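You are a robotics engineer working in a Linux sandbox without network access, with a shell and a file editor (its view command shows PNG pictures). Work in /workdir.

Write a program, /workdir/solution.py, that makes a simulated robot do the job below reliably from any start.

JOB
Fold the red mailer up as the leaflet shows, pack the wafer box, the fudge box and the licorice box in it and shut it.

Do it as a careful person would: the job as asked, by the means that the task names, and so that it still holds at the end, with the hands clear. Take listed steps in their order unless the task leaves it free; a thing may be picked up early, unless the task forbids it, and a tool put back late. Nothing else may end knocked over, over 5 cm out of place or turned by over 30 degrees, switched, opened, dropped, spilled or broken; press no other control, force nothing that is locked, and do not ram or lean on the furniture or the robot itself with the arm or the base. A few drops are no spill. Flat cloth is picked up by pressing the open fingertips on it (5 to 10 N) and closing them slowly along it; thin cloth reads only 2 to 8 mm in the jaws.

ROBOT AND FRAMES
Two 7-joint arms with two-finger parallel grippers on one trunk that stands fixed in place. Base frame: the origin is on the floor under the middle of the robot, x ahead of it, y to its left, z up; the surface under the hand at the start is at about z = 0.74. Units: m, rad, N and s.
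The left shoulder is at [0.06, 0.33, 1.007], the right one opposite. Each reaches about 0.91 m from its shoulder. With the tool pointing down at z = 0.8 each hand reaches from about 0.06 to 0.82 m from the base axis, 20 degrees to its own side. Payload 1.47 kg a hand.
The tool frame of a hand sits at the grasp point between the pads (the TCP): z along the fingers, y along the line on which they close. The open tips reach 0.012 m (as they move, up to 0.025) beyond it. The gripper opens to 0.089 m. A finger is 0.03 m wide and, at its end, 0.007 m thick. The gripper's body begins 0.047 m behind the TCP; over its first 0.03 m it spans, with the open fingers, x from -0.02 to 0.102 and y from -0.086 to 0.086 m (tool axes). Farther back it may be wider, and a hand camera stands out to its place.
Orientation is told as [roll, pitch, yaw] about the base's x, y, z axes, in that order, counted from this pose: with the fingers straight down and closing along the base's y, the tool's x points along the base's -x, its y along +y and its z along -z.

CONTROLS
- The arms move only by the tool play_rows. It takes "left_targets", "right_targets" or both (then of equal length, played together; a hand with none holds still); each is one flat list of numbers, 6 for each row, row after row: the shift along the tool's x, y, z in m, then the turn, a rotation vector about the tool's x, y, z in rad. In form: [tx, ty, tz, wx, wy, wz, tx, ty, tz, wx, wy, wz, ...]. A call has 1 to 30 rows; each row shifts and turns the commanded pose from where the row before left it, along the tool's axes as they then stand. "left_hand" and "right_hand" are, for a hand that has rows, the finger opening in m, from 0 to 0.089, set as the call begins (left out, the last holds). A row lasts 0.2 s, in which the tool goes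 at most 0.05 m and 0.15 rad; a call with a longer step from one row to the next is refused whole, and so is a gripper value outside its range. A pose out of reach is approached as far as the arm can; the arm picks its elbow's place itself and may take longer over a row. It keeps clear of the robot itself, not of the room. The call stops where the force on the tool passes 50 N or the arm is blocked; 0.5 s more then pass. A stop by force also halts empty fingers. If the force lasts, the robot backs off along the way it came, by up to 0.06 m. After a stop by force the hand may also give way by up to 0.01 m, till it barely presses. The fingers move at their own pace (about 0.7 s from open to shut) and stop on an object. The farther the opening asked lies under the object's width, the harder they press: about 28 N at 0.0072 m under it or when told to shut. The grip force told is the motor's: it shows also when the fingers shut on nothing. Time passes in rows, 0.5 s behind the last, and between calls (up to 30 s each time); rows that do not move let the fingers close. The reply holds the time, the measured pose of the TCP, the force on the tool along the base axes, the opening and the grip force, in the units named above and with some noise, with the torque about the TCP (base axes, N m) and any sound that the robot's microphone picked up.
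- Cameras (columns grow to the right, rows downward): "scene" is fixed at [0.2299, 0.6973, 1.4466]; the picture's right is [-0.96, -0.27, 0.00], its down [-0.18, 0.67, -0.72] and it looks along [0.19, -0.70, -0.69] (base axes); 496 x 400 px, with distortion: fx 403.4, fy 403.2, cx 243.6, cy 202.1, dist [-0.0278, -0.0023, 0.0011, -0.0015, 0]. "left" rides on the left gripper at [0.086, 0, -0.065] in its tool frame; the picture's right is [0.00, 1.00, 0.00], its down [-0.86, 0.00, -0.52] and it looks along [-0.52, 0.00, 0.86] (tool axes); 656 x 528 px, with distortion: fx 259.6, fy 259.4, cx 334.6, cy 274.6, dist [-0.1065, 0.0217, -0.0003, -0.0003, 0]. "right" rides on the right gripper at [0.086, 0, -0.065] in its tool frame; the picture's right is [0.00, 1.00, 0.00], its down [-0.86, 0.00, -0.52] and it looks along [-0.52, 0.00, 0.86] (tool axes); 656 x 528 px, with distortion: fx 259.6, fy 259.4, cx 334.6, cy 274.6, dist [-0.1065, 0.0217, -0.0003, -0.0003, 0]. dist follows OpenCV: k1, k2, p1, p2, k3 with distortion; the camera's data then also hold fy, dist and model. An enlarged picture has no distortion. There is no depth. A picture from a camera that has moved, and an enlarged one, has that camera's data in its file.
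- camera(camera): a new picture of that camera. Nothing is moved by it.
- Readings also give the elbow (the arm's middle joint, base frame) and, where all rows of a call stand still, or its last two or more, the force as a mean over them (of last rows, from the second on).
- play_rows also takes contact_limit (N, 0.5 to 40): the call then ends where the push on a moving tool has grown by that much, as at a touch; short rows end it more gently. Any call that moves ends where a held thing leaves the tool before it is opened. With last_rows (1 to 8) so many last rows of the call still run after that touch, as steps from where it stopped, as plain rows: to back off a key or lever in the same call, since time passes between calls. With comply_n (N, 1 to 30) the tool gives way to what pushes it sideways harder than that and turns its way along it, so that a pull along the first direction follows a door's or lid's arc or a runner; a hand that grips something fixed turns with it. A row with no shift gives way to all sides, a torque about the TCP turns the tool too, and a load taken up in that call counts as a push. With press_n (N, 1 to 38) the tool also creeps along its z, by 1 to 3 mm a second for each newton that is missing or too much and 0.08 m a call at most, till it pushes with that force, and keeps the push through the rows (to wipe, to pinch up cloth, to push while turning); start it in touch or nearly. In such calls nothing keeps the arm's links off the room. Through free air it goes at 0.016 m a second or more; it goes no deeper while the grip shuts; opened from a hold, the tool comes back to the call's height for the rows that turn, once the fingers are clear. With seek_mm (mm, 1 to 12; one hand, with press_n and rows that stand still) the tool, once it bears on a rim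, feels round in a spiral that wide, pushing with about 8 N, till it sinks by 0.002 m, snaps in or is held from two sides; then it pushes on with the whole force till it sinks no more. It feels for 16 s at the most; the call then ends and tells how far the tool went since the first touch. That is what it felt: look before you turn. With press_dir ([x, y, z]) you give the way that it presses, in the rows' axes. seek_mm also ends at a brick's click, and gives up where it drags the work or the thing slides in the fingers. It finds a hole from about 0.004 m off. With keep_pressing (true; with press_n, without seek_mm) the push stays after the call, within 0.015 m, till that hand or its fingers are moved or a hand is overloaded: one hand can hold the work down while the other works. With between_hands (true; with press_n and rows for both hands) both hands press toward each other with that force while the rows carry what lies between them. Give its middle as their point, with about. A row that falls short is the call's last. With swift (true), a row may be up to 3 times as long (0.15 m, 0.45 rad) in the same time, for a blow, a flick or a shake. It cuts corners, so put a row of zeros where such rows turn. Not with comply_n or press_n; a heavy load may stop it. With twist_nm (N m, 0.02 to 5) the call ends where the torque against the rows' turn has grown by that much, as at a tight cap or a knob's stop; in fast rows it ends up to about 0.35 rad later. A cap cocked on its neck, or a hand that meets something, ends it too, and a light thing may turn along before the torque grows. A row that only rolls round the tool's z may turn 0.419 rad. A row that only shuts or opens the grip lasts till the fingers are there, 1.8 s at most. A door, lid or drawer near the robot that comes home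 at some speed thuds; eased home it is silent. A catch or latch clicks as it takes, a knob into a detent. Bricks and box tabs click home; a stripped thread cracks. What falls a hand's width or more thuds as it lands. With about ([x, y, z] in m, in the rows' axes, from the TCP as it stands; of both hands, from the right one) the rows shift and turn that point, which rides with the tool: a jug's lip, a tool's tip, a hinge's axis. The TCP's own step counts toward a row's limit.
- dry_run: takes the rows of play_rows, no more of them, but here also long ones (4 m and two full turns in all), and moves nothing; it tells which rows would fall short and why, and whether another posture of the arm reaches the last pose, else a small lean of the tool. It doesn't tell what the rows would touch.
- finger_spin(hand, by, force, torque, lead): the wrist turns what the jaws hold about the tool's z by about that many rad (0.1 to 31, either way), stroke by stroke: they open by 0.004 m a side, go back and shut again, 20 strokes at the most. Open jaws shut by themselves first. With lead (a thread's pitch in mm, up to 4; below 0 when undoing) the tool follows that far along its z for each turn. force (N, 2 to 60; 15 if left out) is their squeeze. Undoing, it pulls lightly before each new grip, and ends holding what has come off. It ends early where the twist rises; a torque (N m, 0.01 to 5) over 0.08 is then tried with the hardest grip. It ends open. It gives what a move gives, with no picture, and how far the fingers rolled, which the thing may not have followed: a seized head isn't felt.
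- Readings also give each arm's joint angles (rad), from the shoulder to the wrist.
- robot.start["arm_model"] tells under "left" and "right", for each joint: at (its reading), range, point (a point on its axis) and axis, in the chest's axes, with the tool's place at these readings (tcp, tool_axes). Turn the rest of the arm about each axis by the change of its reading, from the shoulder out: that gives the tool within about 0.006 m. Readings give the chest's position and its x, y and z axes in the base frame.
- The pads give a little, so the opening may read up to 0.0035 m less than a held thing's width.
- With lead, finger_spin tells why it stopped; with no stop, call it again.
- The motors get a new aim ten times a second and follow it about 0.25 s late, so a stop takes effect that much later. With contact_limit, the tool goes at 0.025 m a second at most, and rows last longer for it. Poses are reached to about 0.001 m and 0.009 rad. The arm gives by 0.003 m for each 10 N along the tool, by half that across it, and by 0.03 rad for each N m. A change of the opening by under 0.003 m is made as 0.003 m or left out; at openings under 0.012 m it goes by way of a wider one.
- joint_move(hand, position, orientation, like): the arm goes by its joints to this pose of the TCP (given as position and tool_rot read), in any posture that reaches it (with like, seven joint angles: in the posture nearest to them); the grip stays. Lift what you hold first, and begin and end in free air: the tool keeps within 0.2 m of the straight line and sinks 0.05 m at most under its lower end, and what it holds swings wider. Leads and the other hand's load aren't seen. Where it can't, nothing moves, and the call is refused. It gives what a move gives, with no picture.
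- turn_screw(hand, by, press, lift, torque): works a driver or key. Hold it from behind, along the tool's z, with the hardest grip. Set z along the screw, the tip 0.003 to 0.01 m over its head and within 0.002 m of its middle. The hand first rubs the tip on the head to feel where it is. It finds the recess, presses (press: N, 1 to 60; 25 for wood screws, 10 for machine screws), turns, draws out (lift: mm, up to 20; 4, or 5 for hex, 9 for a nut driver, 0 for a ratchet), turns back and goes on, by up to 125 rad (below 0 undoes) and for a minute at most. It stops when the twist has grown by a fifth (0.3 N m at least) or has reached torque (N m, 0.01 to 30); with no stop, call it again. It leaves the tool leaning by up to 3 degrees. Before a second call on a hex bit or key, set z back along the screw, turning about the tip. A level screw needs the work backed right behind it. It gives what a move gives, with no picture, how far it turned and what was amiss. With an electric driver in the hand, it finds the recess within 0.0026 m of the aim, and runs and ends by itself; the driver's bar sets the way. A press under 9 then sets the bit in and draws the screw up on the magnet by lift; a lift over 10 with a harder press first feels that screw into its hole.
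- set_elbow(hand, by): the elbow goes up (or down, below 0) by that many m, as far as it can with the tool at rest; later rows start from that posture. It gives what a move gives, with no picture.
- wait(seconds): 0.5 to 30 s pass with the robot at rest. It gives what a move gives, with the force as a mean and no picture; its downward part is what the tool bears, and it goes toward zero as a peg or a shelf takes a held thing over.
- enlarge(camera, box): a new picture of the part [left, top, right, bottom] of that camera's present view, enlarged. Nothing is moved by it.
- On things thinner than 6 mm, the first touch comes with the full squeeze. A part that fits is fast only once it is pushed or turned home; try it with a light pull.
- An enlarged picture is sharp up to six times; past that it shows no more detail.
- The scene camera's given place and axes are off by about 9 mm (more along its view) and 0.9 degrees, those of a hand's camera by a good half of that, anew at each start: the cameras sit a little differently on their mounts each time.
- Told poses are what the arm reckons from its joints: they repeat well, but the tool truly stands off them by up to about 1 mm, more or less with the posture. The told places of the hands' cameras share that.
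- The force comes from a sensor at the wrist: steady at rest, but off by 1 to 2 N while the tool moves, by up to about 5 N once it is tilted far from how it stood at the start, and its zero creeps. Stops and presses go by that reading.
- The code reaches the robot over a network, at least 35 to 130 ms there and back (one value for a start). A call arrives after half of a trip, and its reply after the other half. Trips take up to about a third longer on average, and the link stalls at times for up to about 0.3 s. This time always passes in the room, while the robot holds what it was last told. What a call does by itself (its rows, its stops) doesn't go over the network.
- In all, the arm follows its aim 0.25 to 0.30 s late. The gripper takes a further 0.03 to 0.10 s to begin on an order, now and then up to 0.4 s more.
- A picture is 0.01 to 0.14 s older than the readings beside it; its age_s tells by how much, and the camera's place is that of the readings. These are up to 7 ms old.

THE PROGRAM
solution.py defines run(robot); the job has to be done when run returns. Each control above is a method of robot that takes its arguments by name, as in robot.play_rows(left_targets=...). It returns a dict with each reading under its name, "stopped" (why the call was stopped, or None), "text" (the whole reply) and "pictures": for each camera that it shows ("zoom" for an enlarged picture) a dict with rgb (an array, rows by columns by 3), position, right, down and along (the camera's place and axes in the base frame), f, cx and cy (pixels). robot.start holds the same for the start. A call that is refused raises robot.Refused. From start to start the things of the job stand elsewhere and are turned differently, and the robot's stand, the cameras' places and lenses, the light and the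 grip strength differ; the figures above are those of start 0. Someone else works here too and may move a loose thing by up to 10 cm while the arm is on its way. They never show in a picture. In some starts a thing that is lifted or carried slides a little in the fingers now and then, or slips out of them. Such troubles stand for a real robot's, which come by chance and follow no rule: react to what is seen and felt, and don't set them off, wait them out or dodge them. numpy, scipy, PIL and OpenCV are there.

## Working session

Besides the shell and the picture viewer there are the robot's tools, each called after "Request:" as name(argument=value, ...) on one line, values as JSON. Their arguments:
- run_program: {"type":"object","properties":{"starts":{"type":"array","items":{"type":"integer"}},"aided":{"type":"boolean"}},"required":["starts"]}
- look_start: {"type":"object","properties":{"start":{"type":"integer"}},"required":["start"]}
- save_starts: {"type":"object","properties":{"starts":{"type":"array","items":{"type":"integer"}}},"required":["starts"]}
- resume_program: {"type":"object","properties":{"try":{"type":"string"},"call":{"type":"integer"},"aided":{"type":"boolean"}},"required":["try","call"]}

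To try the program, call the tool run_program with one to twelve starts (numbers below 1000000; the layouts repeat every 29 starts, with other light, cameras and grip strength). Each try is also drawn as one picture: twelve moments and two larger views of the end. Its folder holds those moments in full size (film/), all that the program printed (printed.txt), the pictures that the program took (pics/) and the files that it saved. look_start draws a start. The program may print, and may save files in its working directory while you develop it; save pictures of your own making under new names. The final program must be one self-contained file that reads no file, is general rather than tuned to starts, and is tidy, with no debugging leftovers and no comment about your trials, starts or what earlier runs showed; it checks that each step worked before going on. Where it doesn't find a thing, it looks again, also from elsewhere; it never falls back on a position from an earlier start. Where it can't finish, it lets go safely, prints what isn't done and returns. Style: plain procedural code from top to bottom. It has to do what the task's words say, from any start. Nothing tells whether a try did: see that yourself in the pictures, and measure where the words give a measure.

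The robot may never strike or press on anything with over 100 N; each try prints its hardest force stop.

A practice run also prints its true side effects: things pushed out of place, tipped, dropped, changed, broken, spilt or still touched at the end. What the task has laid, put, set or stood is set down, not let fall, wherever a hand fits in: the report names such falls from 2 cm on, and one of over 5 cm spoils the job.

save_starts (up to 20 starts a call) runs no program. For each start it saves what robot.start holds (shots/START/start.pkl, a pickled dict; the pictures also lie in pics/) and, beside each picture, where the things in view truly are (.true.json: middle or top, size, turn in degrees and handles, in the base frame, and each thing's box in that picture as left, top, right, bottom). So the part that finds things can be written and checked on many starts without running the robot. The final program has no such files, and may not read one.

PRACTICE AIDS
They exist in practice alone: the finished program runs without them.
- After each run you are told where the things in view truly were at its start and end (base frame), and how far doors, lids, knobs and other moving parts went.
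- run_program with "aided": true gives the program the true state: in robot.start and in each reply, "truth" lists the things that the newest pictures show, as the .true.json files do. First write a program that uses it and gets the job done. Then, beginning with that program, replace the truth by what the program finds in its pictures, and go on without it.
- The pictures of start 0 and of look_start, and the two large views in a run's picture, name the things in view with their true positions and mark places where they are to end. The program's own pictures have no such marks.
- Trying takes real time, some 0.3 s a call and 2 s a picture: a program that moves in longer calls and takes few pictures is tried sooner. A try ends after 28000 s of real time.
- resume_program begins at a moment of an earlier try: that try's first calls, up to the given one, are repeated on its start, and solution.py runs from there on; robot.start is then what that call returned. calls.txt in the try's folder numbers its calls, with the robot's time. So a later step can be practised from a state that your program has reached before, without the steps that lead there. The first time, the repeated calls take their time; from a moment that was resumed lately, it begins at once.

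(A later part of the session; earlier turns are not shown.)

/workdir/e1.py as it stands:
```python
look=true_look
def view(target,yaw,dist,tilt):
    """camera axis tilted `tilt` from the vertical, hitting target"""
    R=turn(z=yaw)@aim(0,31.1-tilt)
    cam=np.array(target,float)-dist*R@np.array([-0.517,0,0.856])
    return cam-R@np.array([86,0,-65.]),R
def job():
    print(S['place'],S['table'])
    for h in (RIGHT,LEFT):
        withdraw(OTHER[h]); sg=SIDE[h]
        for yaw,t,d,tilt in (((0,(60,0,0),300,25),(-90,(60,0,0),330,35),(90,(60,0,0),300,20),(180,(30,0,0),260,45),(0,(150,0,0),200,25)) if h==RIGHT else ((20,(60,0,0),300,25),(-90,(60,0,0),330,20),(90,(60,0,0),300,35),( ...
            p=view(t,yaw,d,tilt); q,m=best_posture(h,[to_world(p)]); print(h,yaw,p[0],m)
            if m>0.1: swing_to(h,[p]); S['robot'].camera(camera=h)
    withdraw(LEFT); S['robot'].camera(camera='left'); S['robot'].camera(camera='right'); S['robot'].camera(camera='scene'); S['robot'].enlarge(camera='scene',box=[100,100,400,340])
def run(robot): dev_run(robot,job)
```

```bash
cd /workdir && ls && cat build.sh && wc -l src/*.py && cat src/a_core.py
```

```text
__pycache__
build.sh
e1.py
geo.py
kin.py
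lib.py
lib0.py
lib1.py
mock.py
mont.py
off.py
pics
runs
shots
solution.py
src
start0
tmp
vis.py
#!/bin/bash
cd /workdir; cat src/a_core.py src/b_*.py src/c_steps.py src/dev.py e1.py > solution.py; python3 -c "import ast;ast.parse(open('solution.py').read())"
  285 src/a_core.py
   53 src/b_model.py
  105 src/b_vision.py
  353 src/c_steps.py
   58 src/dev.py
  854 total
"""Fold the red mailer, pack the three boxes into it and shut it.

Lengths are in mm and angles in degrees, except in calls to the robot. World frame: the base
frame with z counted from the table top. Mailer frame: origin in the middle of the mailer's
floor, u toward the lid, v to the left, z up. A pose is a pair (position, rotation matrix).
"""
import cv2
import numpy as np
from scipy.spatial.transform import Rotation

LEFT, RIGHT = 'left', 'right'
SIDE = {LEFT: 1, RIGHT: -1}
OTHER = {LEFT: RIGHT, RIGHT: LEFT}
TABLE = np.array([0.0, 0.0, 740.0])
DOWN = np.diag([-1.0, 1.0, -1.0])
FINGER_EDGE = 15.4
RIGHT_LIMIT = -460

S = {}


# ---------------------------------------------------------------- poses

def cos(angle):
    return np.cos(np.radians(angle))


def sin(angle):
    return np.sin(np.radians(angle))


def wrap(angle, period=360):
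    return (angle + period / 2) % period - period / 2


def turn(x=0.0, y=0.0, z=0.0):
    return Rotation.from_rotvec([x, y, z], degrees=True).as_matrix()


def turn_between(first, second):
    return Rotation.from_matrix(first.T @ second).as_rotvec()


def aim(yaw, lean_u=0, lean_v=0):
    """Hand pointing down, its camera toward -u at yaw 0, its wrist leaning toward u and v."""
    return turn(-lean_v, lean_u) @ turn(z=yaw) @ DOWN


def fingertip(opening=0, edge=0):
    """The middle of the fingertips in the tool frame, or with edge=1 their edge on the camera's side."""
    return np.array([edge * FINGER_EDGE, 0, np.interp(opening, [0, 20, 50, 65, 89], [24.2, 25.2, 22.8, 19.7, 12])])


def tip_at(u, v, z, rotation, opening=0, edge=0):
    return np.array([u, v, z]) - rotation @ fingertip(opening, edge), rotation


def edge_at(yaw, out, across, z, lean):
    """The shut fingers' edge, `out` from the mailer's middle in the direction `yaw` and facing it."""
    return tip_at(*turn(z=yaw) @ [out, across, z], turn(z=yaw) @ aim(0, lean), edge=1)


def carried(place, pose):
    """A pose given in the frame that lies at place = (x, y, yaw)."""
    rotation = turn(z=place[2])
    return rotation @ pose[0] + [place[0], place[1], 0], rotation @ pose[1]


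def to_world(pose):
    return carried(S['place'], pose)


def to_mailer(pose):
    x, y, yaw = S['place']
    return turn(z=-yaw) @ (pose[0] - [x, y, 0]), turn(z=-yaw) @ pose[1]


def measured(hand):
    reading = S['reading']
    rotation = Rotation.from_euler('xyz', reading[hand + '_tool_rot']).as_matrix() @ DOWN
    return np.array(reading[hand + '_position']) * 1000 - TABLE, rotation


def tip_now(hand, edge=0):
    position, rotation = to_mailer(measured(hand))
    return position + rotation @ fingertip(0, edge)


def shifted(hand, du=0, dv=0, dz=0):
    position, rotation = to_mailer(S['target'][hand])
    return position + [du, dv, dz], rotation


def force(hand):
    return turn(z=-S['place'][2]) @ S['reading'][hand + '_ft_force']


def opening(hand):
    return S['reading'][hand + '_gripper_width'] * 1000


def subdivide(start, path, step, angle=0.12):
    poses = []
    for end in path:
        shift, rotation = end[0] - start[0], turn_between(start[1], end[1])
        count = int(max(1, np.ceil(np.linalg.norm(shift) / step), np.ceil(np.linalg.norm(rotation) / angle)))
        for part in np.arange(1, count + 1) / count:
            poses.append((start[0] + part * shift, start[1] @ Rotation.from_rotvec(part * rotation).as_matrix()))
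        start = end
    return poses


# ---------------------------------------------------------------- arm postures

def arm_chain(hand, joints):
    """Joint points, joint axes, TCP and tool rotation for each row of joint angles."""
    model = S['arm_model'][hand]
    rotation = np.tile(np.eye(3), (len(joints), 1, 1))
    origin = np.tile(S['chest'], (len(joints), 1))
    points, axes = [], []
    for k in range(7):
        point, axis = 1000 * np.array(model['point'][k]), np.array(model['axis'][k])
        points.append(origin + rotation @ point)
        axes.append(rotation @ axis)
        step = Rotation.from_rotvec(np.outer(joints[:, k] - model['at'][k], axis)).as_matrix()
        origin = origin + np.einsum('nij,nj->ni', rotation, point - step @ point)
        rotation = rotation @ step
    tcp = origin + rotation @ (1000 * np.array(model['tcp']))
    return np.stack(points, 1), np.stack(axes, 1), tcp, rotation @ np.transpose(model['tool_axes'])


def follow(hand, joints, pose, steps, free=(1, 1, 1, 1, 1, 1, 1)):
    """Joint angles near the given ones that reach the pose, and by how much they miss it."""
    for _ in range(steps):
        points, axes, tcp, tool = arm_chain(hand, joints)
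        error = np.hstack([pose[0] - tcp, 300 * Rotation.from_matrix(pose[1] @ tool.transpose(0, 2, 1)).as_rotvec()])
        jacobian = np.dstack([np.cross(axes, tcp[:, None] - points), 300 * axes]) * np.array(free)[:, None]
        square = jacobian.transpose(0, 2, 1) @ jacobian + 200 * np.eye(6)
        change = (jacobian @ np.linalg.solve(square, error[..., None]))[..., 0]
        joints = joints + change / np.maximum(1, np.abs(change).max(1, keepdims=True) / 0.3)
    return joints, np.linalg.norm(error, axis=1)


def posture_margin(hand, joints):
    """How far (rad) each posture stays from joint stops, full stretch, the body and the right wall."""
    low, high = np.transpose(S['arm_model'][hand]['range'])
    points, axes, _, _ = arm_chain(hand, joints)
    margins = [2 * (joints - low).min(1), 2 * (high - joints).min(1), joints[:, 3] - 0.4, 3.1 - joints[:, 3],
               2.6 - joints[:, 5], (points[:, 3, 2] - 300) / 200, (SIDE[hand] * points[:, 3, 1] - 20) / 200]
    if hand == RIGHT:
        bulge = points[:, 3, 1] - 125 * np.abs(axes[:, 3, 1]) - 45
        margins.append((np.minimum(bulge, points[:, 4, 1] - 90) - RIGHT_LIMIT) / 100 + 0.2)
    return np.min(margins, axis=0)


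def best_posture(hand, path):
    """The joint angles at the start of a path (world frame) from which the arm follows it best."""
    wrist = path[0][0] - 247 * path[0][1][:, 2] - arm_chain(hand, np.zeros((1, 7)))[0][0, 0]
    heading = -SIDE[hand] * np.arctan2(wrist[1], wrist[0])
    start = np.array([[heading - 0.6 * elbow, 0.2, elbow, 2.0, roll, 0.9, spin]
                      for elbow in np.linspace(-1.5, 1.5, 11) for roll in (-1.2, 0, 1.2) for spin in (-2, 0, 2)])
    start, _ = follow(hand, start, path[0], 50, free=(1, 1, 0, 1, 1, 1, 1))
    start[:, ::2] = wrap(start[:, ::2], 2 * np.pi)
    joints, margin, travel = start, np.full(len(start), 0.7), 0
    for pose in path[:1] + subdivide(path[0], path[1:], 40, 0.2):
        before = joints
        joints, miss = follow(hand, joints, pose, 4)
        margin = np.minimum(margin, posture_margin(hand, joints) - miss / 10)
        travel = np.maximum(travel, np.abs(joints - before).max(1))
    best = np.argmax(margin - 0.08 * np.abs(start[:, 2]) - 0.5 * travel)
    return start[best], margin[best]


# ---------------------------------------------------------------- moving

def play(hand, poses, **options):
    rows, last = [], S['target'][hand]
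    for pose in poses:
        rows += [*last[1].T @ (pose[0] - last[0]) / 1000, *turn_between(last[1], pose[1])]
        last = pose
    S['reading'] = S['robot'].play_rows(**{hand + '_targets': [float(x) for x in rows]}, **options)
    S['target'][hand] = measured(hand) if S['reading']['stopped'] or 'press_n' in options else last
    return S['reading']['stopped']


def move(hand, path, step=30, grip=None, slack=15, **options):
    """Move along poses given in the mailer frame. True if a contact limit ended the move."""
    if grip is not None:
        options[hand + '_hand'] = grip / 1000
    poses = subdivide(S['target'][hand], [to_world(pose) for pose in path], step)
    while poses:
        stopped = play(hand, poses[:30], **options)
        position, rotation = measured(hand)
        if stopped and 'left the tool' in stopped:
            gaps = [np.linalg.norm(p - position) + 200 * np.linalg.norm(turn_between(r, rotation)) for p, r in poses[:30]]
            poses = subdivide((position, rotation), poses[int(np.argmin(gaps)):], step)
        elif stopped and 'contact_limit' in options:
            return True
        elif stopped or np.linalg.norm(position - S['target'][hand][0]) > slack:
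            S['target'][hand] = position, rotation
            raise RuntimeError(f'the {hand} hand did not get where it was sent ({stopped or "fell short"})')
        else:
            poses = poses[30:]
    return False


def touch(hand, pose, limit, step=2):
    return move(hand, [pose], step=step, contact_limit=limit)


def set_grip(hand, width, rows=4):
    move(hand, [shifted(hand)] * rows, grip=width, slack=40)


def wait(seconds):
    S['reading'] = S['robot'].wait(seconds=seconds)


def swing_to(hand, path):
    """Go by the joints to the first pose of the path, in the posture that suits all of it."""
    path = [to_world(pose) for pose in path]
    joints, _ = best_posture(hand, path)
    low, high = np.transpose(S['arm_model'][hand]['range'])
    S['reading'] = S['robot'].joint_move(
        hand=hand, position=[float(x) for x in (path[0][0] + TABLE) / 1000],
        orientation=[float(x) for x in Rotation.from_matrix(path[0][1] @ DOWN).as_euler('xyz')],
        like=[float(x) for x in np.clip(joints, low, high)])
    S['target'][hand] = measured(hand)
    if np.linalg.norm(S['target'][hand][0] - path[0][0]) > 15:
        raise RuntimeError(f'the {hand} arm did not reach its next place')


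def raised(pose, height):
    return np.array([pose[0][0], pose[0][1], max(pose[0][2], height)]), pose[1]


def travel_height():
    """TCP height at which a hand passes over the mailer as it now stands."""
    return max(panel[:, 2].max() for panel in panel_outlines(S['fold']).values()) + 90


def rise(hand, height=None):
    """Go straight up. A press that was kept ends on the way and leaves the hand a little short."""
    S['target'][hand] = measured(hand)
    move(hand, [raised(shifted(hand), height or travel_height())], slack=60)
    S['target'][hand] = measured(hand)


def approach(hand, path, grip=0):
    """Come over the start of the path, look where the mailer lies now, and go down to it."""
    for _ in range(3):
        height, before = travel_height(), S['place'].copy()
        rise(hand)
        swing_to(hand, [raised(path[0], height)] + path + [raised(path[-1], height)])
        look(hand)
        if np.hypot(*(S['place'] - before)[:2]) < 20 and abs(S['place'][2] - before[2]) < 6:
            break
    move(hand, [raised(path[0], height), path[0]], grip=grip)


def withdraw(hand):
    """Lift the hand clear and park it on its own side, its camera on the mailer."""
    sg = SIDE[hand]
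    rise(hand)
    swing_to(hand, [to_mailer((np.array([440, 150 + 290 * sg, 300]), aim(-90 * sg, 0, 15 * sg)))])


def press_down(hand, newtons, rows=8, **options):
    """Press on what lies under the fingers; slanted toward the shoulder, as the arm yields outward."""
    position, rotation = S['target'][hand]
    inward = (arm_chain(hand, np.zeros((1, 7)))[0][0, 0] - position) * [1, 1, 0]
    way = 0.2 * inward / np.linalg.norm(inward) + [0, 0, -1]
    play(hand, [(position, rotation)] * rows, press_n=newtons, keep_pressing=True,
         press_dir=[float(x) for x in rotation.T @ way / np.linalg.norm(way)], **options)


def pin(hand, u, v, rotation, spread=0, z=3, newtons=26, then=()):
    """Hold the mailer down with the fingertips at this point of it."""
    z += FINGER_EDGE * abs(rotation[2, 0]) + (4.7 + spread / 2) * abs(rotation[2, 1])
    path = [tip_at(u, v, z + height, rotation, spread) for height in (50, 6, -6)]
    approach(hand, path + [carried(place, path[1]) for place in then], grip=spread)
    move(hand, path[1:2])
    if not touch(hand, path[2], 4):
        raise RuntimeError('the mailer was not under the holding hand')
    press_down(hand, newtons)
```

```bash
cd /workdir && cat src/c_steps.py
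```

```text
# ---------------------------------------------------------------- sliding the mailer

def room(place, x_low, x_high, reach):
    """How far the mailer at `place` stays inside its limits and off the boxes and the board round them."""
    gaps = [place[0] - x_low, x_high - place[0]]
    for box in S['boxes'].values():
        u, v, _ = turn(z=-place[2]) @ [box[0] - place[0], box[1] - place[1], 0]
        for low, high in (((-53, -230), (53, 0)), ((-15, -reach), (15, 0)), ((-114, -137), (214, 0))):
            gaps.append(np.hypot(*(np.clip((u, v), low, high) - (u, v))) - 80)
    return min(gaps)


def slide_to(best, x_low, x_high, reach=230):
    """Slide the mailer, under the left hand's spread fingers, to a free place near best = (x, y, yaw)."""
    x_high = max(x_high, x_low + 20)
    places = [np.array([x, y, yaw]) for x in np.linspace(x_low + 10, x_high - 10, 7) for y in range(140, 300, 10) for yaw in range(-15, 11, 5)]
    goal = min(places, key=lambda place: np.linalg.norm((place - best) / (40, 40, 10)) + max(0, 9 - room(place, x_low, x_high, reach)))

    def way():
        miss = goal - S['place']
        shift = turn(z=-S['place'][2]) @ [miss[0], miss[1], 0] * (1.12 + 3 / max(3, np.hypot(*miss[:2])))
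        return [np.array([shift[0], shift[1], 1.15 * miss[2]]) * part for part in np.linspace(0, 1, 7)[1:]]
    for tries in range(6):
        miss = goal - S['place']
        if np.hypot(*miss[:2]) < 25 and abs(miss[2]) < 5 and room(S['place'], x_low, x_high, reach) > -2 * tries:
            return
        pin(LEFT, 0, 190, aim(90), spread=74, newtons=20, then=way())
        start = shifted(LEFT)
        move(LEFT, [carried(place, start) for place in way()], step=8, press_n=20)
        S['place'] = goal.copy()
        rise(LEFT)
        look(LEFT)
    raise RuntimeError('the mailer would not slide to the working place')


# ---------------------------------------------------------------- folding

def peel(hand, edge, facing, radius, push, crease, top=38):
    """Lift a panel off the table by its free edge: push against the edge and go up round the crease.

    `edge` is the point in the flat blank, `facing` the edge's direction and `radius` its distance from the crease.
    """
    outward, back, rotation = turn(z=facing)[:, 0], turn(z=90 * round(facing / 90))[:, 0], turn(z=facing) @ aim(0, -2)
    at = lambda out, z, a=0: tip_at(*[*edge, z + radius * sin(a)] + out * outward - radius * (1 - cos(a)) * back, rotation, edge=1)
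    for _ in range(4):
        start = max(S['fold'][crease], 0)
        if start > 30:
            return move(hand, [at(12, 0, start), at(5, -8, start)])
        move(hand, [at(6, 40), at(6, 8)])
        touch(hand, at(6, -6), 2)
        floor = tip_now(hand, 1)[2] - min(8, radius * sin(start))
        move(hand, [at(6, floor + 0.8, start)])
        touch(hand, at(-10, floor + 0.8, start), 3, step=1)
        out = (to_mailer(measured(hand))[0] - at(0, 0, start)[0]) @ outward + 0.5
        move(hand, [at(out + 0.5, floor + 0.8, start), at(out, floor - 2, start)])
        arc = [at(out, floor - 2, start + (top - start) * part ** 1.3) for part in np.linspace(0, 1, 17)[1:]]
        move(hand, [shifted(hand)] * 14 + arc, press_n=push, press_dir=[float(x) for x in rotation.T @ -outward])
        note('peel out %.1f floor %.1f' % (out, floor), hand)
        if force(hand) @ outward > 1.2:
            return
        move(hand, [shifted(hand, *12 * outward), at(16, 60)], slack=40)
        look(hand, crease)
    raise RuntimeError(f'the {crease} panel did not come off the table')


def fold_front_wall():
    pin(LEFT, 15, -20, aim(180, 10, 35), newtons=28)
    up = [edge_at(180, 87.5, 20, 48, 0), edge_at(180, 72, 45, 48, 0)]
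    over = [edge_at(180, 51.5 + 48 * cos(a) + 1.5 * sin(a), 68, 1.5 + 48 * sin(a) - 1.5 * cos(a), (a - 90) / 2)
            for a in range(90, 154, 7)]
    approach(RIGHT, [edge_at(180, 120, 20, z, -2) for z in (40, 0)] + up + over)
    peel(RIGHT, (-114, -20), 180, 62.5, 13, 'front')
    move(RIGHT, up, step=8, slack=40)
    note('front up', RIGHT)
    move(RIGHT, over)
    note('front over', RIGHT)
    wait(15)
    move(RIGHT, over[::-1] + [edge_at(180, 72, 68, 52, 0), edge_at(180, 82, 68, 120, 0)])
    S['fold']['front'] = 87
    withdraw(RIGHT)
    withdraw(LEFT)


def start_back_wall():
    """Raise the back wall by the rear edge of a lid wing; farther out, the lid's crease would give first."""
    at = lambda a, under, lean: tip_at(53 + 144 * cos(a), 115, 144 * sin(a) - under, aim(19, 0, lean), edge=1)
    up = [at(42, 3, 0), at(52, 5, 5), at(62, 8, 12), at(74, 12, 15), at(86, 12, 15)]
    pin(RIGHT, 0, 45, aim(0, -8, -20))
    approach(LEFT, [at(0, -40, 0), at(0, 0, 0)] + up)
    peel(LEFT, (195.7, 115), 19, 144, 7, 'back', top=32)
    move(LEFT, up, step=10, slack=40)
    note('back up', LEFT)
    wait(3)
    move(LEFT, [shifted(LEFT, du=15, dv=50), shifted(LEFT, du=15, dv=110, dz=40)], slack=40)
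    S['fold']['back'] = 38
    withdraw(RIGHT)


def fold_back_wall():
    """Swing the half raised lid over by its end, then press the back wall well past upright."""
    def by_end(a):
        radius = 219 - np.interp(a, [90, 140], [0, 25])
        return edge_at(0, 51.5 + radius * cos(a), -45, radius * sin(a) - np.interp(a, [90, 140], [20, 0]), np.interp(a, [40, 80], [-10, -1]))
    on_lid = lambda r, a: edge_at(0, 51.5 + r * cos(a) + 1.5 * sin(a), -45, 1.5 + r * sin(a) - 1.5 * cos(a), 22)
    over = [on_lid(190, 135), on_lid(140, 134), on_lid(75, 138), on_lid(75, 149)]
    pin(RIGHT, 0, -195, aim(90, 0, -10), spread=50)
    swing = [by_end(a) for a in np.linspace(S['fold']['back'] - 9, 135, 14)]
    approach(LEFT, swing + over)
    move(LEFT, swing, step=12)
    note('back 135', LEFT)
    move(LEFT, over, step=12)
    note('back over', LEFT)
    wait(15)
    move(LEFT, [on_lid(80, 130), on_lid(190, 125), on_lid(260, 120)], step=20)
    S['fold']['back'] = 87
    withdraw(LEFT)
    withdraw(RIGHT)


def pin_floor(hand):
    pin(hand, 0, 48 * SIDE[hand], aim(8 * SIDE[hand], -6, 8 * SIDE[hand]))


def fold_ear(hand, end):
    """Take the wall (end: 1 back, -1 front) between the fingers from the side, so that one folds its ear in."""
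    sg = SIDE[hand]

    def at(inward, v, width, dz=0):
        rotation = aim(90 * sg, 0, sg * np.interp(v, [90, 122], [62, 56])) @ turn(z=10 * sg if end > 0 else 0)
        return tip_at(end * (53.5 - inward + width / 2), sg * v, 38 + dz, rotation, width, 1)
    push = [at(10, 120, 46), at(26, 108, 46), at(33, 90, 46), at(33, 83, 46)]
    approach(hand, [at(-25, 165, 46, 25), at(-25, 122, 46)] + push + [at(10.5, 64, 10)], grip=46)
    move(hand, [at(-25, 122, 46)])
    move(hand, push, step=8)
    for width, v in ((33, 72), (25, 66), (17, 64), (10, 64)):
        move(hand, [at(width + 0.5, v, width)] * 2, grip=width)
    wait(3)
    note('ear', hand)
    move(hand, [at(26, 72, 32), at(32, 85, 32), at(32, 110, 32), at(32, 165, 32, 25), at(32, 200, 32, 60)], step=12, grip=32)


def raise_side(hand):
    """Peel the side flap up by its tab, which creases the inner wall, then swing the outer wall up."""
    sg = SIDE[hand]
    at = lambda v, z, lean, u=0: edge_at(90 * sg, v, -sg * u, z, lean)
    under = [at(200, 49, 2), at(184, 48, 2), at(166, 44, 2), at(186, 42, 30, -8), at(184, 40, 60, -8)]
    up = [at(93.4 + 102 * cos(a), 1.5 + 102 * sin(a), 62, -16) for a in range(30, 106, 15)]
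    away = [at(100, 135, 62, -16), at(215, 150, 62, -16), at(240, 200, 25, -16)]
    approach(hand, [at(233, 40, -2), at(233, 0, -2)] + under + up + away)
    peel(hand, (0, 227 * sg), 90 * sg, 64, 14, f'{hand} inner', top=36)
    move(hand, under, step=8, slack=40)
    move(hand, up, step=14, slack=40)
    note('side up', hand)
    wait(3)
    move(hand, away, slack=40)
    S['target'][hand] = measured(hand)
    look(hand)


def roll_side(hand):
    """Take the raised side between the fingers, fold its inner wall down and press the tab home."""
    sg = SIDE[hand]

    def at(v, z, width):
        rotation = aim(180, -np.interp(z, [35, 56], [38, 42]))
        return tip_at(np.interp(z, [35, 56], [17, 5]), sg * (v + width / 2), z, rotation, width)
    stages = [(54, [(185, 90), (100, 104), (66, 104), (52, 92), (48, 76), (48, 56)]), (44, [(52, 42)]),
              (30, [(66, 34)]), (18, [(78, 31)] * 2), (9, [(85.5, 30)] * 4)]
    approach(hand, [at(190, 150, 54)] + [at(v, z, width) for width, way in stages for v, z in way], grip=54)
    for width, way in stages:
        move(hand, [at(v, z, width) for v, z in way], step=10, grip=width)
    clicked = False
    for z in range(24, 4, -2):
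        move(hand, [at(85.5, z, 9)], slack=25)
        clicked = clicked or 'click' in S['reading']['text']
        if force(hand)[2] > (26 if clicked else 34):
            break
    note('rolled z%d %s' % (z, clicked), hand)


def release_side(hand):
    S['target'][hand] = measured(hand)
    set_grip(hand, 24)
    move(hand, [shifted(hand, du=-40, dz=70)], slack=40)
    withdraw(hand)


def pin_rim(hand):
    sg = SIDE[hand]
    pin(hand, -22, 103.4 * sg, aim(-90 * sg, 0, 15 * sg), spread=34, z=60, newtons=24)


def fold_wing(hand):
    """Take the upright lid between the fingers from the side, so that one folds its wing in."""
    sg = SIDE[hand]
    at = lambda inward, v, width, dz=0: tip_at(52.5 - inward + width / 2, sg * v, 132 + dz, aim(90 * sg, 0, 64 * sg), width, 1)
    push = [at(10, 118, 50), at(30, 102, 50), at(37, 82, 50), at(37, 75, 50)]
    approach(hand, [at(-25, 175, 50, 25), at(-25, 120, 50)] + push + [at(10.5, 56, 10)], grip=50)
    move(hand, [at(-25, 160, 50), at(-25, 120, 50)])
    move(hand, push, step=8)
    for width, v in ((35, 64), (25, 58), (17, 56), (10, 56)):
        move(hand, [at(width + 0.5, v, width)] * 2, grip=width)
    wait(3)
    note('wing', hand)
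    move(hand, [at(26, 64, 32), at(32, 77, 32), at(32, 102, 32), at(32, 170, 32, 25), at(32, 200, 32, 40)], step=12, grip=32)


def fold_tuck():
    """Take the tuck flap from the side and roll it a little past square; it has to keep some spring to hold the lid."""
    def at(a, v):
        return tip_at(52 - 30 * sin(a), v, 164.6 + 30 * cos(a), turn(y=-a) @ aim(90, 0, 75), 10)
    roll = [at(a, 54) for a in range(0, 106, 15)]
    approach(LEFT, [at(0, 130)] + roll + [at(50, 130)], grip=40)
    move(LEFT, roll[:1], step=15)
    set_grip(LEFT, 5)
    move(LEFT, roll)
    note('tuck', LEFT)
    move(LEFT, [at(75, 54), at(52, 54)])
    set_grip(LEFT, 30)
    move(LEFT, [at(52, 130), at(20, 170)])
    note('tuck rest', LEFT)


def shut_lid(hand):
    """Lead the lid down with its corner between the fingers, one holding the tuck flap in, then press it home."""
    sg = SIDE[hand]

    def inset(lid, lean, width):
        along, normal = np.array([sin(lid), -cos(lid)]), np.array([cos(lid), sin(lid)])
        flap = np.array([cos(lid + 116), sin(lid + 116)])
        return (1.5 + flap @ (width * np.array([cos(lean), sin(lean)]) - 1.5 * normal)) / (flap @ along)

    def at(lid, lean, width, back=None, dz=0):
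        back = inset(lid, lean, width) if back is None else back
        u = 51.5 - (100 - back) * sin(lid) + 1.5 * cos(lid) - width / 2 * cos(lean)
        z = 64.6 + (100 - back) * cos(lid) + 1.5 * sin(lid) - width / 2 * sin(lean)
        return tip_at(u, 15 * sg, z + dz, aim(-90 * sg, -lean), width)
    lead = [at(lid, max(0, lid - 32), 42) for lid in (0, 10, 20, 32, 45, 55, 60, 64, 68)]
    enter = [at(70, 18, 42, inset(68, 36, 42)), at(72, 0, 42, inset(68, 36, 42))]
    lower = [at(74, 0, 58, 36), at(76, 0, 58, 34), at(78, 0, 58, 32), at(84, 0, 58, 30)]
    approach(hand, [at(-3, 0, 48, dz=90)] + lead + enter + lower, grip=48)
    move(hand, [at(-3, 0, 48, dz=60)])
    move(hand, [at(-3, 0, 48, dz=20), at(-2, 0, 48)], step=8)
    move(hand, lead + enter, step=6, grip=42)
    note('entered', hand)
    move(hand, lower, step=6, grip=58)
    for lid in range(88, 100, 2):
        move(hand, [at(lid, 0, 58, 28)])
        if force(hand)[2] > 10:
            break
    note('pressed', hand)
    wait(10)
    move(hand, [shifted(hand, dz=80)])


# ---------------------------------------------------------------- packing

BOXES = {'licorice': dict(size=(60, 40, 18), spot=(8, -29, 3), yaw=0),
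         'fudge': dict(size=(70, 44, 20), spot=(8, 29, 3), yaw=0),
         'wafer': dict(size=(95, 44, 18), spot=(0, 0, 25), yaw=90)}


def pack(name):
    box = BOXES[name]
    _, width, height = box['size']
    x, y, z, yaw = S['boxes'][name]

    def over(dz, side):
        pose = tip_at(0, 0, z + height / 2 - 10 + dz, aim(0, -18), width)
        return to_mailer(carried((x, y, yaw + side), pose))
    side = max((0, 180), key=lambda side: best_posture(RIGHT, [to_world(over(dz, side)) for dz in (110, 0)])[1])
    rise(RIGHT, 150)
    swing_to(RIGHT, [over(110, side), over(0, side)])
    look(RIGHT)
    x, y, z, yaw = S['boxes'][name]
    move(RIGHT, [over(40, side)], grip=width + 22)
    move(RIGHT, [over(0, side)], step=8)
    set_grip(RIGHT, width - 3, 6)
    move(RIGHT, [over(110, side)])
    note('picked ' + name, RIGHT)
    u, v, floor = box['spot']
    rotation = turn(0, -18 if box['yaw'] else 0) @ turn(z=box['yaw']) @ aim(0, -18)
    at = lambda du, dv, z: tip_at(u + du, v + dv, z, rotation, width)
    low = floor + height - 10
    way = [at(-35, -230 - v, 125), at(-35, 0, 120), at(-12, 0, 88), at(0, 0, 60), at(0, 0, low + 12)]
    swing_to(RIGHT, way)
    move(RIGHT, way[1:2])
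    move(RIGHT, way[2:], step=12)
    touch(RIGHT, at(0, 0, low - 4), 2, step=1)
    note('down ' + name, RIGHT)
    move(RIGHT, [shifted(RIGHT, dz=1)] * 3, grip=width + 6)
    move(RIGHT, way[3:0:-1], step=15)
    look(RIGHT)
    move(RIGHT, way[:1])


# ---------------------------------------------------------------- the job

def begin(robot):
    start = robot.start
    S.update(robot=robot, reading=start, arm_model=start['arm_model'], chest=np.array(start['chest position']) * 1000 - TABLE,
             fold={name: 0.0 for name in PANELS}, place=np.zeros(3))
    S['target'] = {hand: measured(hand) for hand in SIDE}


def fold_ears():
    for hand in (RIGHT, LEFT):
        pin_floor(OTHER[hand])
        fold_ear(hand, 1)
        fold_ear(hand, -1)
        look(hand)
        withdraw(hand)
        if hand == RIGHT:
            withdraw(LEFT)


def fold_sides():
    raise_side(LEFT)
    withdraw(RIGHT)
    pin_floor(LEFT)
    raise_side(RIGHT)
    roll_side(RIGHT)
    move(RIGHT, [shifted(RIGHT, dz=2)] * 3, grip=3)
    withdraw(LEFT)
    roll_side(LEFT)
    release_side(LEFT)
    release_side(RIGHT)


def close_mailer():
    pin_rim(LEFT)
    fold_wing(RIGHT)
    withdraw(RIGHT)
    withdraw(LEFT)
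    pin_rim(RIGHT)
    fold_tuck()
    fold_wing(LEFT)
    shut_lid(LEFT)
    withdraw(LEFT)
    withdraw(RIGHT)
    look(LEFT)


def fold_walls():
    near, far = S['table']
    slide_to((490, 170, 0), near + 130, min(far - 285, 560))
    fold_front_wall()
    slide_to((490, 170, 0), near + 60, min(far - 285, 510), reach=267 if far > 760 else 230)
    start_back_wall()
    fold_back_wall()
    slide_to((500, 170, 0), max(near + 60, 455), min(far - 175, 530), reach=267)
```

```bash
cd /workdir && cat src/b_model.py src/b_vision.py src/dev.py
```

```text
# ---------------------------------------------------------------- the mailer's shape

def panels():
    """name: (parent, point on the crease, crease direction, outline in the flat blank)."""
    whole = lambda half: half + [(u, -v) for u, v in half[::-1]]
    table = {'floor': (None, (0, 0), (0, 1), whole([(-51.5, 93.4), (51.5, 93.4)])),
             'front': ('floor', (-51.5, 0), (0, 1), whole([(-51.5, 89.9), (-114, 89.9)])),
             'back': ('floor', (51.5, 0), (0, -1), whole([(51.5, 89.9), (114.6, 89.9)])),
             'lid': ('back', (114.6, 0), (0, -1), whole([(114.6, 82.1), (214.5, 82.1)])),
             'tuck': ('lid', (214.5, 0), (0, -1), whole([(214.5, 77), (254, 77), (265, 71), (270.5, 59)]))}
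    ear = [(55, 89.9), (55, 134), (58, 137), (96, 137), (110.5, 112), (112, 89.9)]
    for hand, sg in SIDE.items():
        for name, parent, crease, outline in (
                ('back ear', 'back', 89.9, ear),
                ('front ear', 'front', 89.9, [(-u, v) for u, v in ear]),
                ('wing', 'lid', 82.1, [(115.5, 82.1), (122.5, 100), (138, 120), (160.5, 136), (188.5, 136), (207, 82.1)]),
                ('outer', 'floor', 93.4, [(-53, 93.4), (53, 93.4), (53, 156.4), (-53, 156.4)]),
                ('top', f'{hand} outer', 156.4, [(-48.8, 156.4), (48.8, 156.4), (48.8, 163.2), (-48.8, 163.2)]),
                ('inner', f'{hand} top', 163.2, [(-48.8, 163.2), (48.8, 163.2), (45.5, 223.8), (-45.5, 223.8)])):
            table[f'{hand} {name}'] = parent, (0, sg * crease), (sg, 0), [(u, sg * v) for u, v in outline]
    return table


def rim_points(outline):
    """Every 5 mm round a panel: the point on both faces, one a little farther on, and the panel's middle."""
    corners, points = np.array(outline, float), []
    for start, end in zip(corners, np.roll(corners, -1, 0)):
        length = np.linalg.norm(end - start)
        for distance in np.arange(2.5, length - 1, 5):
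            here, ahead = (start + (end - start) * d / length for d in (distance, distance + 1))
            points += [[*here, -1.5], [*here, 1.5], [*ahead, 0], [*corners.mean(0), 0]]
    return np.array(points)


PANELS = panels()
CORNERS = {name: np.array([[u, v, z] for u, v in panel[3] for z in (-1.5, 1.5)]) for name, panel in PANELS.items()}
RIM = {name: rim_points(panel[3]) for name, panel in PANELS.items()}


def panel_frames(fold):
    frames = {None: (np.eye(3), np.array([0, 0, 1.5]))}
    for name, (parent, point, axis, _) in PANELS.items():
        rotation, origin = frames[parent]
        bend, point = turn(*fold[name] * np.array(axis)), np.array([*point, 0])
        frames[name] = rotation @ bend, origin + rotation @ (point - bend @ point)
    return frames


def panel_outlines(fold):
    frames = panel_frames(fold)
    return {name: np.array(PANELS[name][3]) @ frames[name][0][:, :2].T + frames[name][1] for name in PANELS}


# ---------------------------------------------------------------- pictures

def prepare(camera, picture):
    """An undistorted picture with its camera, and which of its pixels are red card and which are wood."""
    lens = np.array([[picture['f'], 0, picture['cx']], [0, picture.get('fy', picture['f']), picture['cy']], [0, 0, 1]])
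    rgb = cv2.undistort(np.ascontiguousarray(picture['rgb']), lens, np.array(picture.get('dist', np.zeros(5)), float))
    rgb = cv2.GaussianBlur(rgb.astype(np.float32), (0, 0), 0.8)
    red, green, blue = rgb.transpose(2, 0, 1)
    redness, yellowness = (red - green) / (red + green + 12), (green - blue) / (green + blue + 12)
    card = (redness > 0.29) & (yellowness < 0.22)
    wood = (redness > 0.03) & (redness < 0.25) & (yellowness > 0.1) & (red > 45)
    return dict(camera=camera, lens=lens, rgb=rgb, card=card, wood=wood, contrast=red - 1.6 * green,
                position=np.array(picture['position']) * 1000 - TABLE,
                axes=np.array([picture['right'], picture['down'], picture['along']]))


def take(camera):
    return prepare(camera, S['robot'].camera(camera=camera)['pictures'][camera])


def project(shot, points, mount=None):
    """Pixels of world points. `mount` is how the camera sits off its told place: shift and turn."""
    mount = S['mount'][shot['camera']] if mount is None else mount
    seen = ((points - shot['position']) @ shot['axes'].T - mount[:3]) @ turn(*mount[3:])
    return np.clip((seen / np.maximum(seen[..., 2:], 5)) @ shot['lens'][:2].T, -8000, 8000)


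def pixel_values(image, pixels):
    flat = pixels.reshape(-1, 2)
    columns, rows = np.round(flat).astype(int).T
    inside = (columns >= 0) & (rows >= 0) & (columns < image.shape[1]) & (rows < image.shape[0])
    values = np.zeros((len(flat),) + image.shape[2:], image.dtype)
    values[inside] = image[rows[inside], columns[inside]]
    return values.reshape(pixels.shape[:-1] + image.shape[2:])


def on_panels(points, place, fold):
    """World positions of points that are given per panel, in the flat blank."""
    frames = panel_frames(fold)
    local = np.concatenate([part @ frames[name][0].T + frames[name][1] for name, part in points.items()])
    return local @ turn(z=place[2]).T + [place[0], place[1], 0]


def silhouette(shot, place, fold):
    mask = np.zeros(shot['card'].shape, np.uint8)
    corners = project(shot, on_panels(CORNERS, place, fold))
    for panel in np.split(corners, np.cumsum([len(part) for part in CORNERS.values()])[:-1]):
        cv2.fillConvexPoly(mask, cv2.convexHull((16 * panel).astype(np.int32)), 1, shift=4)
    return mask


def outline_matches(shot, place, fold, radius):
    """Model points on the mailer's silhouette, with the picture's edge found across from each."""
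    pixels = project(shot, on_panels(RIM, place, fold)).reshape(-1, 4, 2)
    along = pixels[:, 2] - (pixels[:, 0] + pixels[:, 1]) / 2
    normal = along[:, ::-1] * [1, -1] / np.maximum(np.linalg.norm(along, axis=1, keepdims=True), 1e-6)
    normal *= np.where(np.sum(normal * ((pixels[:, 0] + pixels[:, 1]) / 2 - pixels[:, 3]), 1) < 0, -1, 1)[:, None]
    face = (np.sum(normal * (pixels[:, 1] - pixels[:, 0]), 1) > 0).astype(int)
    point = pixels[np.arange(len(face)), face]
    mask = silhouette(shot, place, fold)
    free = pixel_values(mask, point + 1.5 * normal) + pixel_values(mask, point + 4 * normal) == 0
    index = np.flatnonzero(free & (np.linalg.norm(along, axis=1) > 0.05))
    if not len(index):
        return index, np.zeros((0, 2)), np.zeros((0, 2))
    point, normal = point[index], normal[index]
    steps = np.arange(-radius - 2, radius + 2.5, 0.5)
    line = (point[:, None] + steps[:, None] * normal[:, None]).astype(np.float32)
    profile = cv2.remap(shot['contrast'], line, None, cv2.INTER_LINEAR)
    fall = (profile[:, :-4] - profile[:, 4:]) * pixel_values(shot['card'], line[:, 2:-2] - 2.5 * normal[:, None])
    fall = fall * pixel_values(shot['wood'], line[:, 2:-2] + 3 * normal[:, None])
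    peak = np.argmax(fall[:, 2:-2] * (1 - 0.3 * np.abs(steps[4:-4]) / radius), 1) + 2
    near = peak[:, None] + np.arange(-2, 3)
    weight = np.maximum(np.take_along_axis(profile[:, :-4] - profile[:, 4:], near, 1), 1e-3) ** 2
    offset = np.sum(weight * steps[near + 2], 1) / weight.sum(1)
    good = fall[np.arange(len(peak)), peak] > 12
    return (4 * index + face[index])[good], normal[good], (point + offset[:, None] * normal)[good]


def refine(shots, place, fold, slack, cameras=(), radii=(14, 14, 8, 8, 5, 3, 3)):
    """Fit the place, the creases in `slack` (name: leeway) and the named cameras' mounts to the outline."""
    def unpack(x):
        mounts = dict(S['mount'], **dict(zip(cameras, x[3 + len(slack):].reshape(-1, 6))))
        return x[:3], dict(fold, **dict(zip(slack, x[3:]))), mounts

    def misses(x):
        place, fold, mounts = unpack(x)
        points = on_panels(RIM, place, fold)
        return np.concatenate([np.sum(normal * (project(shot, points[index], mounts[shot['camera']]) - edge), 1)
                               for shot, (index, normal, edge) in zip(shots, matches)])
    prior = np.concatenate([place, [fold[name] for name in slack], np.zeros(6 * len(cameras))])
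    spread = np.concatenate([[30, 30, 10], list(slack.values()), np.tile([8, 8, 10, 0.7, 0.7, 0.7], len(cameras))])
    x = np.concatenate([prior[:3 + len(slack)]] + [S['mount'][camera] for camera in cameras])
    for radius in radii:
        place, bent, S['mount'] = unpack(x)
        matches = [outline_matches(shot, place, bent, radius) for shot in shots]
        for _ in range(2):
            miss = misses(x)
            jacobian = np.stack([(misses(x + 0.05 * unit) - miss) / 0.05 for unit in np.eye(len(x))], 1)
            weight = 1 / (1 + (4 * miss / radius) ** 2) / 4
            information = jacobian.T @ (weight[:, None] * jacobian) + np.diag(spread ** -2.0)
            x = x - np.linalg.solve(information, jacobian.T @ (weight * miss) + (x - prior) / spread ** 2)
    place, bent, S['mount'] = unpack(x)
    return place, bent, misses(x), np.sqrt(np.diag(np.linalg.inv(information)))


# ================= DEV OVERLAY =================
import pickle, json, types, traceback
np.set_printoptions(precision=1, suppress=True, linewidth=200)
ARM={"left": {"at": [0.49777, -0.05655, 0.04625, 1.9724, 0.00297, 1.22592, -2.5981], "range": [[-3.05433, 3.05433], [-2.02458, 2.05949], [-3.05433, 3.05433], [-0.05236, 3.15905], [-3.05433, 3.05433], [-1.65806, 3.10669], [-3.05433, 3.05433]], "point": [[0.06, 0.33, 0.0], [0.06, 0.33, 0.0], [0.0454, 0.3379, 0.2925], [0.0903, 0.3108, 0.2955], [0.3886, 0.1305, 0.2526], [0.3886, 0.1305, 0.2526], [0.4536, 0.0912, 0.1556]], "axis": [[0.0, 0.0, -1.0], [0.4775, 0.8786, 0.0], [0.0497, -0.027, -0.9984], [0.5175, 0.8557, 0.0026], [-0.8057, 0.4863, 0.3382], [0.5167, 0.8562, -0.0001], [0.0002, 0.0, 1.0]], "tcp": [0.4536, 0.0912, 0.0058], "tool_axes": [[-1.0, -0.0005, 0.0002], [-0.0005, 1.0, 0.0], [-0.0002, 0.0, -1.0]]}, "right": {"at": [-1.12277, -0.62116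, 0.96325, 2.1478, 0.50475, 1.40639, 2.78991], "range": [[-3.05433, 3.05433], [-2.02458, 2.05949], [-3.05433, 3.05433], [-0.05236, 3.15905], [-3.05433, 3.05433], [-1.65806, 3.10669], [-3.05433, 3.05433]], "point": [[0.06, -0.33, 0.0], [0.06, -0.33, 0.0], [-0.0139, -0.1763, 0.2383], [0.0355, -0.1796, 0.2557], [0.3762, -0.2642, 0.266], [0.3762, -0.2642, 0.266], [0.4474, -0.2904, 0.1689]], "axis": [[0.0, 0.0, 1.0], [0.9013, 0.4332, 0.0], [-0.2521, 0.5245, 0.8132], [0.2253, 0.8491, -0.4778], [0.9262, -0.3388, -0.1652], [0.3434, 0.9392, -0.001], [-0.0018, -0.0004, -1.0]], "tcp": [0.4471, -0.2904, 0.0191], "tool_axes": [[-1.0, -0.0012, 0.0018], [-0.0012, 1.0, -0.0004], [-0.0018, -0.0004, -1.0]]}}
EDGE=[.19,.395,.335,.25,.24,.395,.395,.285,.39,.195,.38,.39,.285,.23,.39,.385,.30,.21,.295,.205,.245,.23,.285,.21,.295,.26,.375,.39,.40]
LAY=[[318, 139], [559, 110], [526, 63], [413, 24], [410, 77], [539, 146], [560, 141], [467, 112], [559, 191], [354, 171], [554, 108], [503, 151], [510, 27], [440, 136], [582, 86], [502, 178], [475, 156], [306, 197], [448, 173], [353, 152], [392, 153], [356, 216], [447, 102], [366, 168], [433, 155], [461, 172], [557, 37], [524, 153], [605, 130]]
D={'log':[],'T':{},'pics':0,'seen':set()}
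TN={'front wall':'front','back wall':'back','lid':'lid','tuck flap':'tuck'}
for _h in SIDE: TN.update({_h+' front ear':_h+' front ear',_h+' back ear':_h+' back ear',_h+' lid wing':_h+' wing',_h+' outer wall':_h+' outer',_h+' wall top':_h+' top',_h+' inner wall':_h+' inner'})
short=lambda k:''.join(w[0] for w in k.split()) if ' ' in k else k
def wrap_robot(robot):
    def make(n):
        def f(**k):
            r=getattr(robot,n)(**k)
            T={t['name'].replace('red mailer ',''):t for t in r.get('truth',[])}; D['T'].update(T); D['now']=T
            D['log'].append((n,k,{a:b for a,b in r.items() if a not in('pictures',)},{c:{a:b for a,b in p.items() if a!='rgb'} for c,p in r.get('pictures',{}).items()},D.get('tag')))
            for l in r['text'].split('\n'):
                if n in('camera','enlarge') or l.startswith(('stops so far','t: ','left_','right_','chest ','left joints allow','right joints allow','hardest press')) or 'left the tool' in l or 'as much as was asked' in l: continue
                print('  [%d] %s'%(len(D['log']),l[:170]))
            return r
        return f
    st=dict(robot.start)
    if 'left_position' not in st: st=robot.wait(seconds=0.5)
    st.setdefault('arm_model',ARM)
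    D['T'].update({t['name'].replace('red mailer ',''):t for t in st.get('truth',[])})
    return types.SimpleNamespace(start=st,Refused=robot.Refused,**{n:make(n) for n in('play_rows','joint_move','wait','camera','enlarge')})
def true_place(T=None):
    T=T or D['T']; m=T['red mailer']; c=np.array(m['centre'])*1000; a=wrap(m['yaw']+90); num=den=0
    for k,(u,v) in {'front wall':(-51.5,0),'back wall':(51.5,0),'left outer wall':(0,93.4),'right outer wall':(0,-93.4)}.items():
        if k in T:
            d=turn(z=-a)@(np.array(T[k]['pivot'])*1000-c)
            if np.hypot(d[0]-u,d[1]-v)<3: num+=u*d[1]-v*d[0]; den+=u*u+v*v
    return np.array([c[0],c[1],a+np.degrees(num/(den+12000))])
def true_fold(T=None): return {TN[k]:t['now'] for k,t in (T or D['T']).items() if k in TN and 'now' in t}
def true_boxes(): return {n:np.array([*(np.array(D['T'][n+' box']['centre'])*1000-TABLE),D['T'][n+' box']['yaw']]) for n in BOXES if n+' box' in D['T']}
def true_look(hand,*a,**k):
    import sys
    D['tag']=sys._getframe(1).f_code.co_name+':'+sys._getframe(2).f_code.co_name
    for c in D.get('cams',lambda h:[h])(hand): S['robot'].camera(camera=c)
    if 'red mailer' not in D['now']: S['robot'].camera(camera='scene')
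    D['tag']=None
    old=S['place']; S['place']=true_place(); S['fold'].update(true_fold()); S['boxes']=true_boxes()
    if np.hypot(*(S['place']-old)[:2])>6 or abs(S['place'][2]-old[2])>2.5: print('  moved',S['place']-old,'->',S['place'])
def note(tag,hand=None):
    F=true_fold(); last=D.setdefault('lastfold',{}); ch=' '.join('%s=%.0f'%(short(k),v) for k,v in F.items() if abs(v-last.get(k,0))>2.5); last.update({k:v for k,v in F.items() if abs(v-last.get(k,0))>2.5})
    d=true_place()-S['place']
    print('%d %s:'%(len(D['log']),tag),*(('F',force(hand).round(0),'w%.0f'%opening(hand)) if hand else ()),ch,d if np.abs(d).max()>2.5 else '')
def dev_run(robot,job):
    try:
        begin(wrap_robot(robot))
        if 'red mailer' in D['T']:
            S['place']=true_place(); k=int(np.argmin(np.linalg.norm(np.array(LAY)-S['place'][:2],axis=1))); S['table']=(EDGE[k]*1000,EDGE[k]*1000+450); S['boxes']=true_boxes(); S['fold'].update(true_fold())
        job()
    except Exception as e:
        print('FAILED',repr(e),[f.name+':%d'%f.lineno for f in traceback.extract_tb(e.__traceback__)][1:])
    pickle.dump(D['log'],open('log.pkl','wb'))
```

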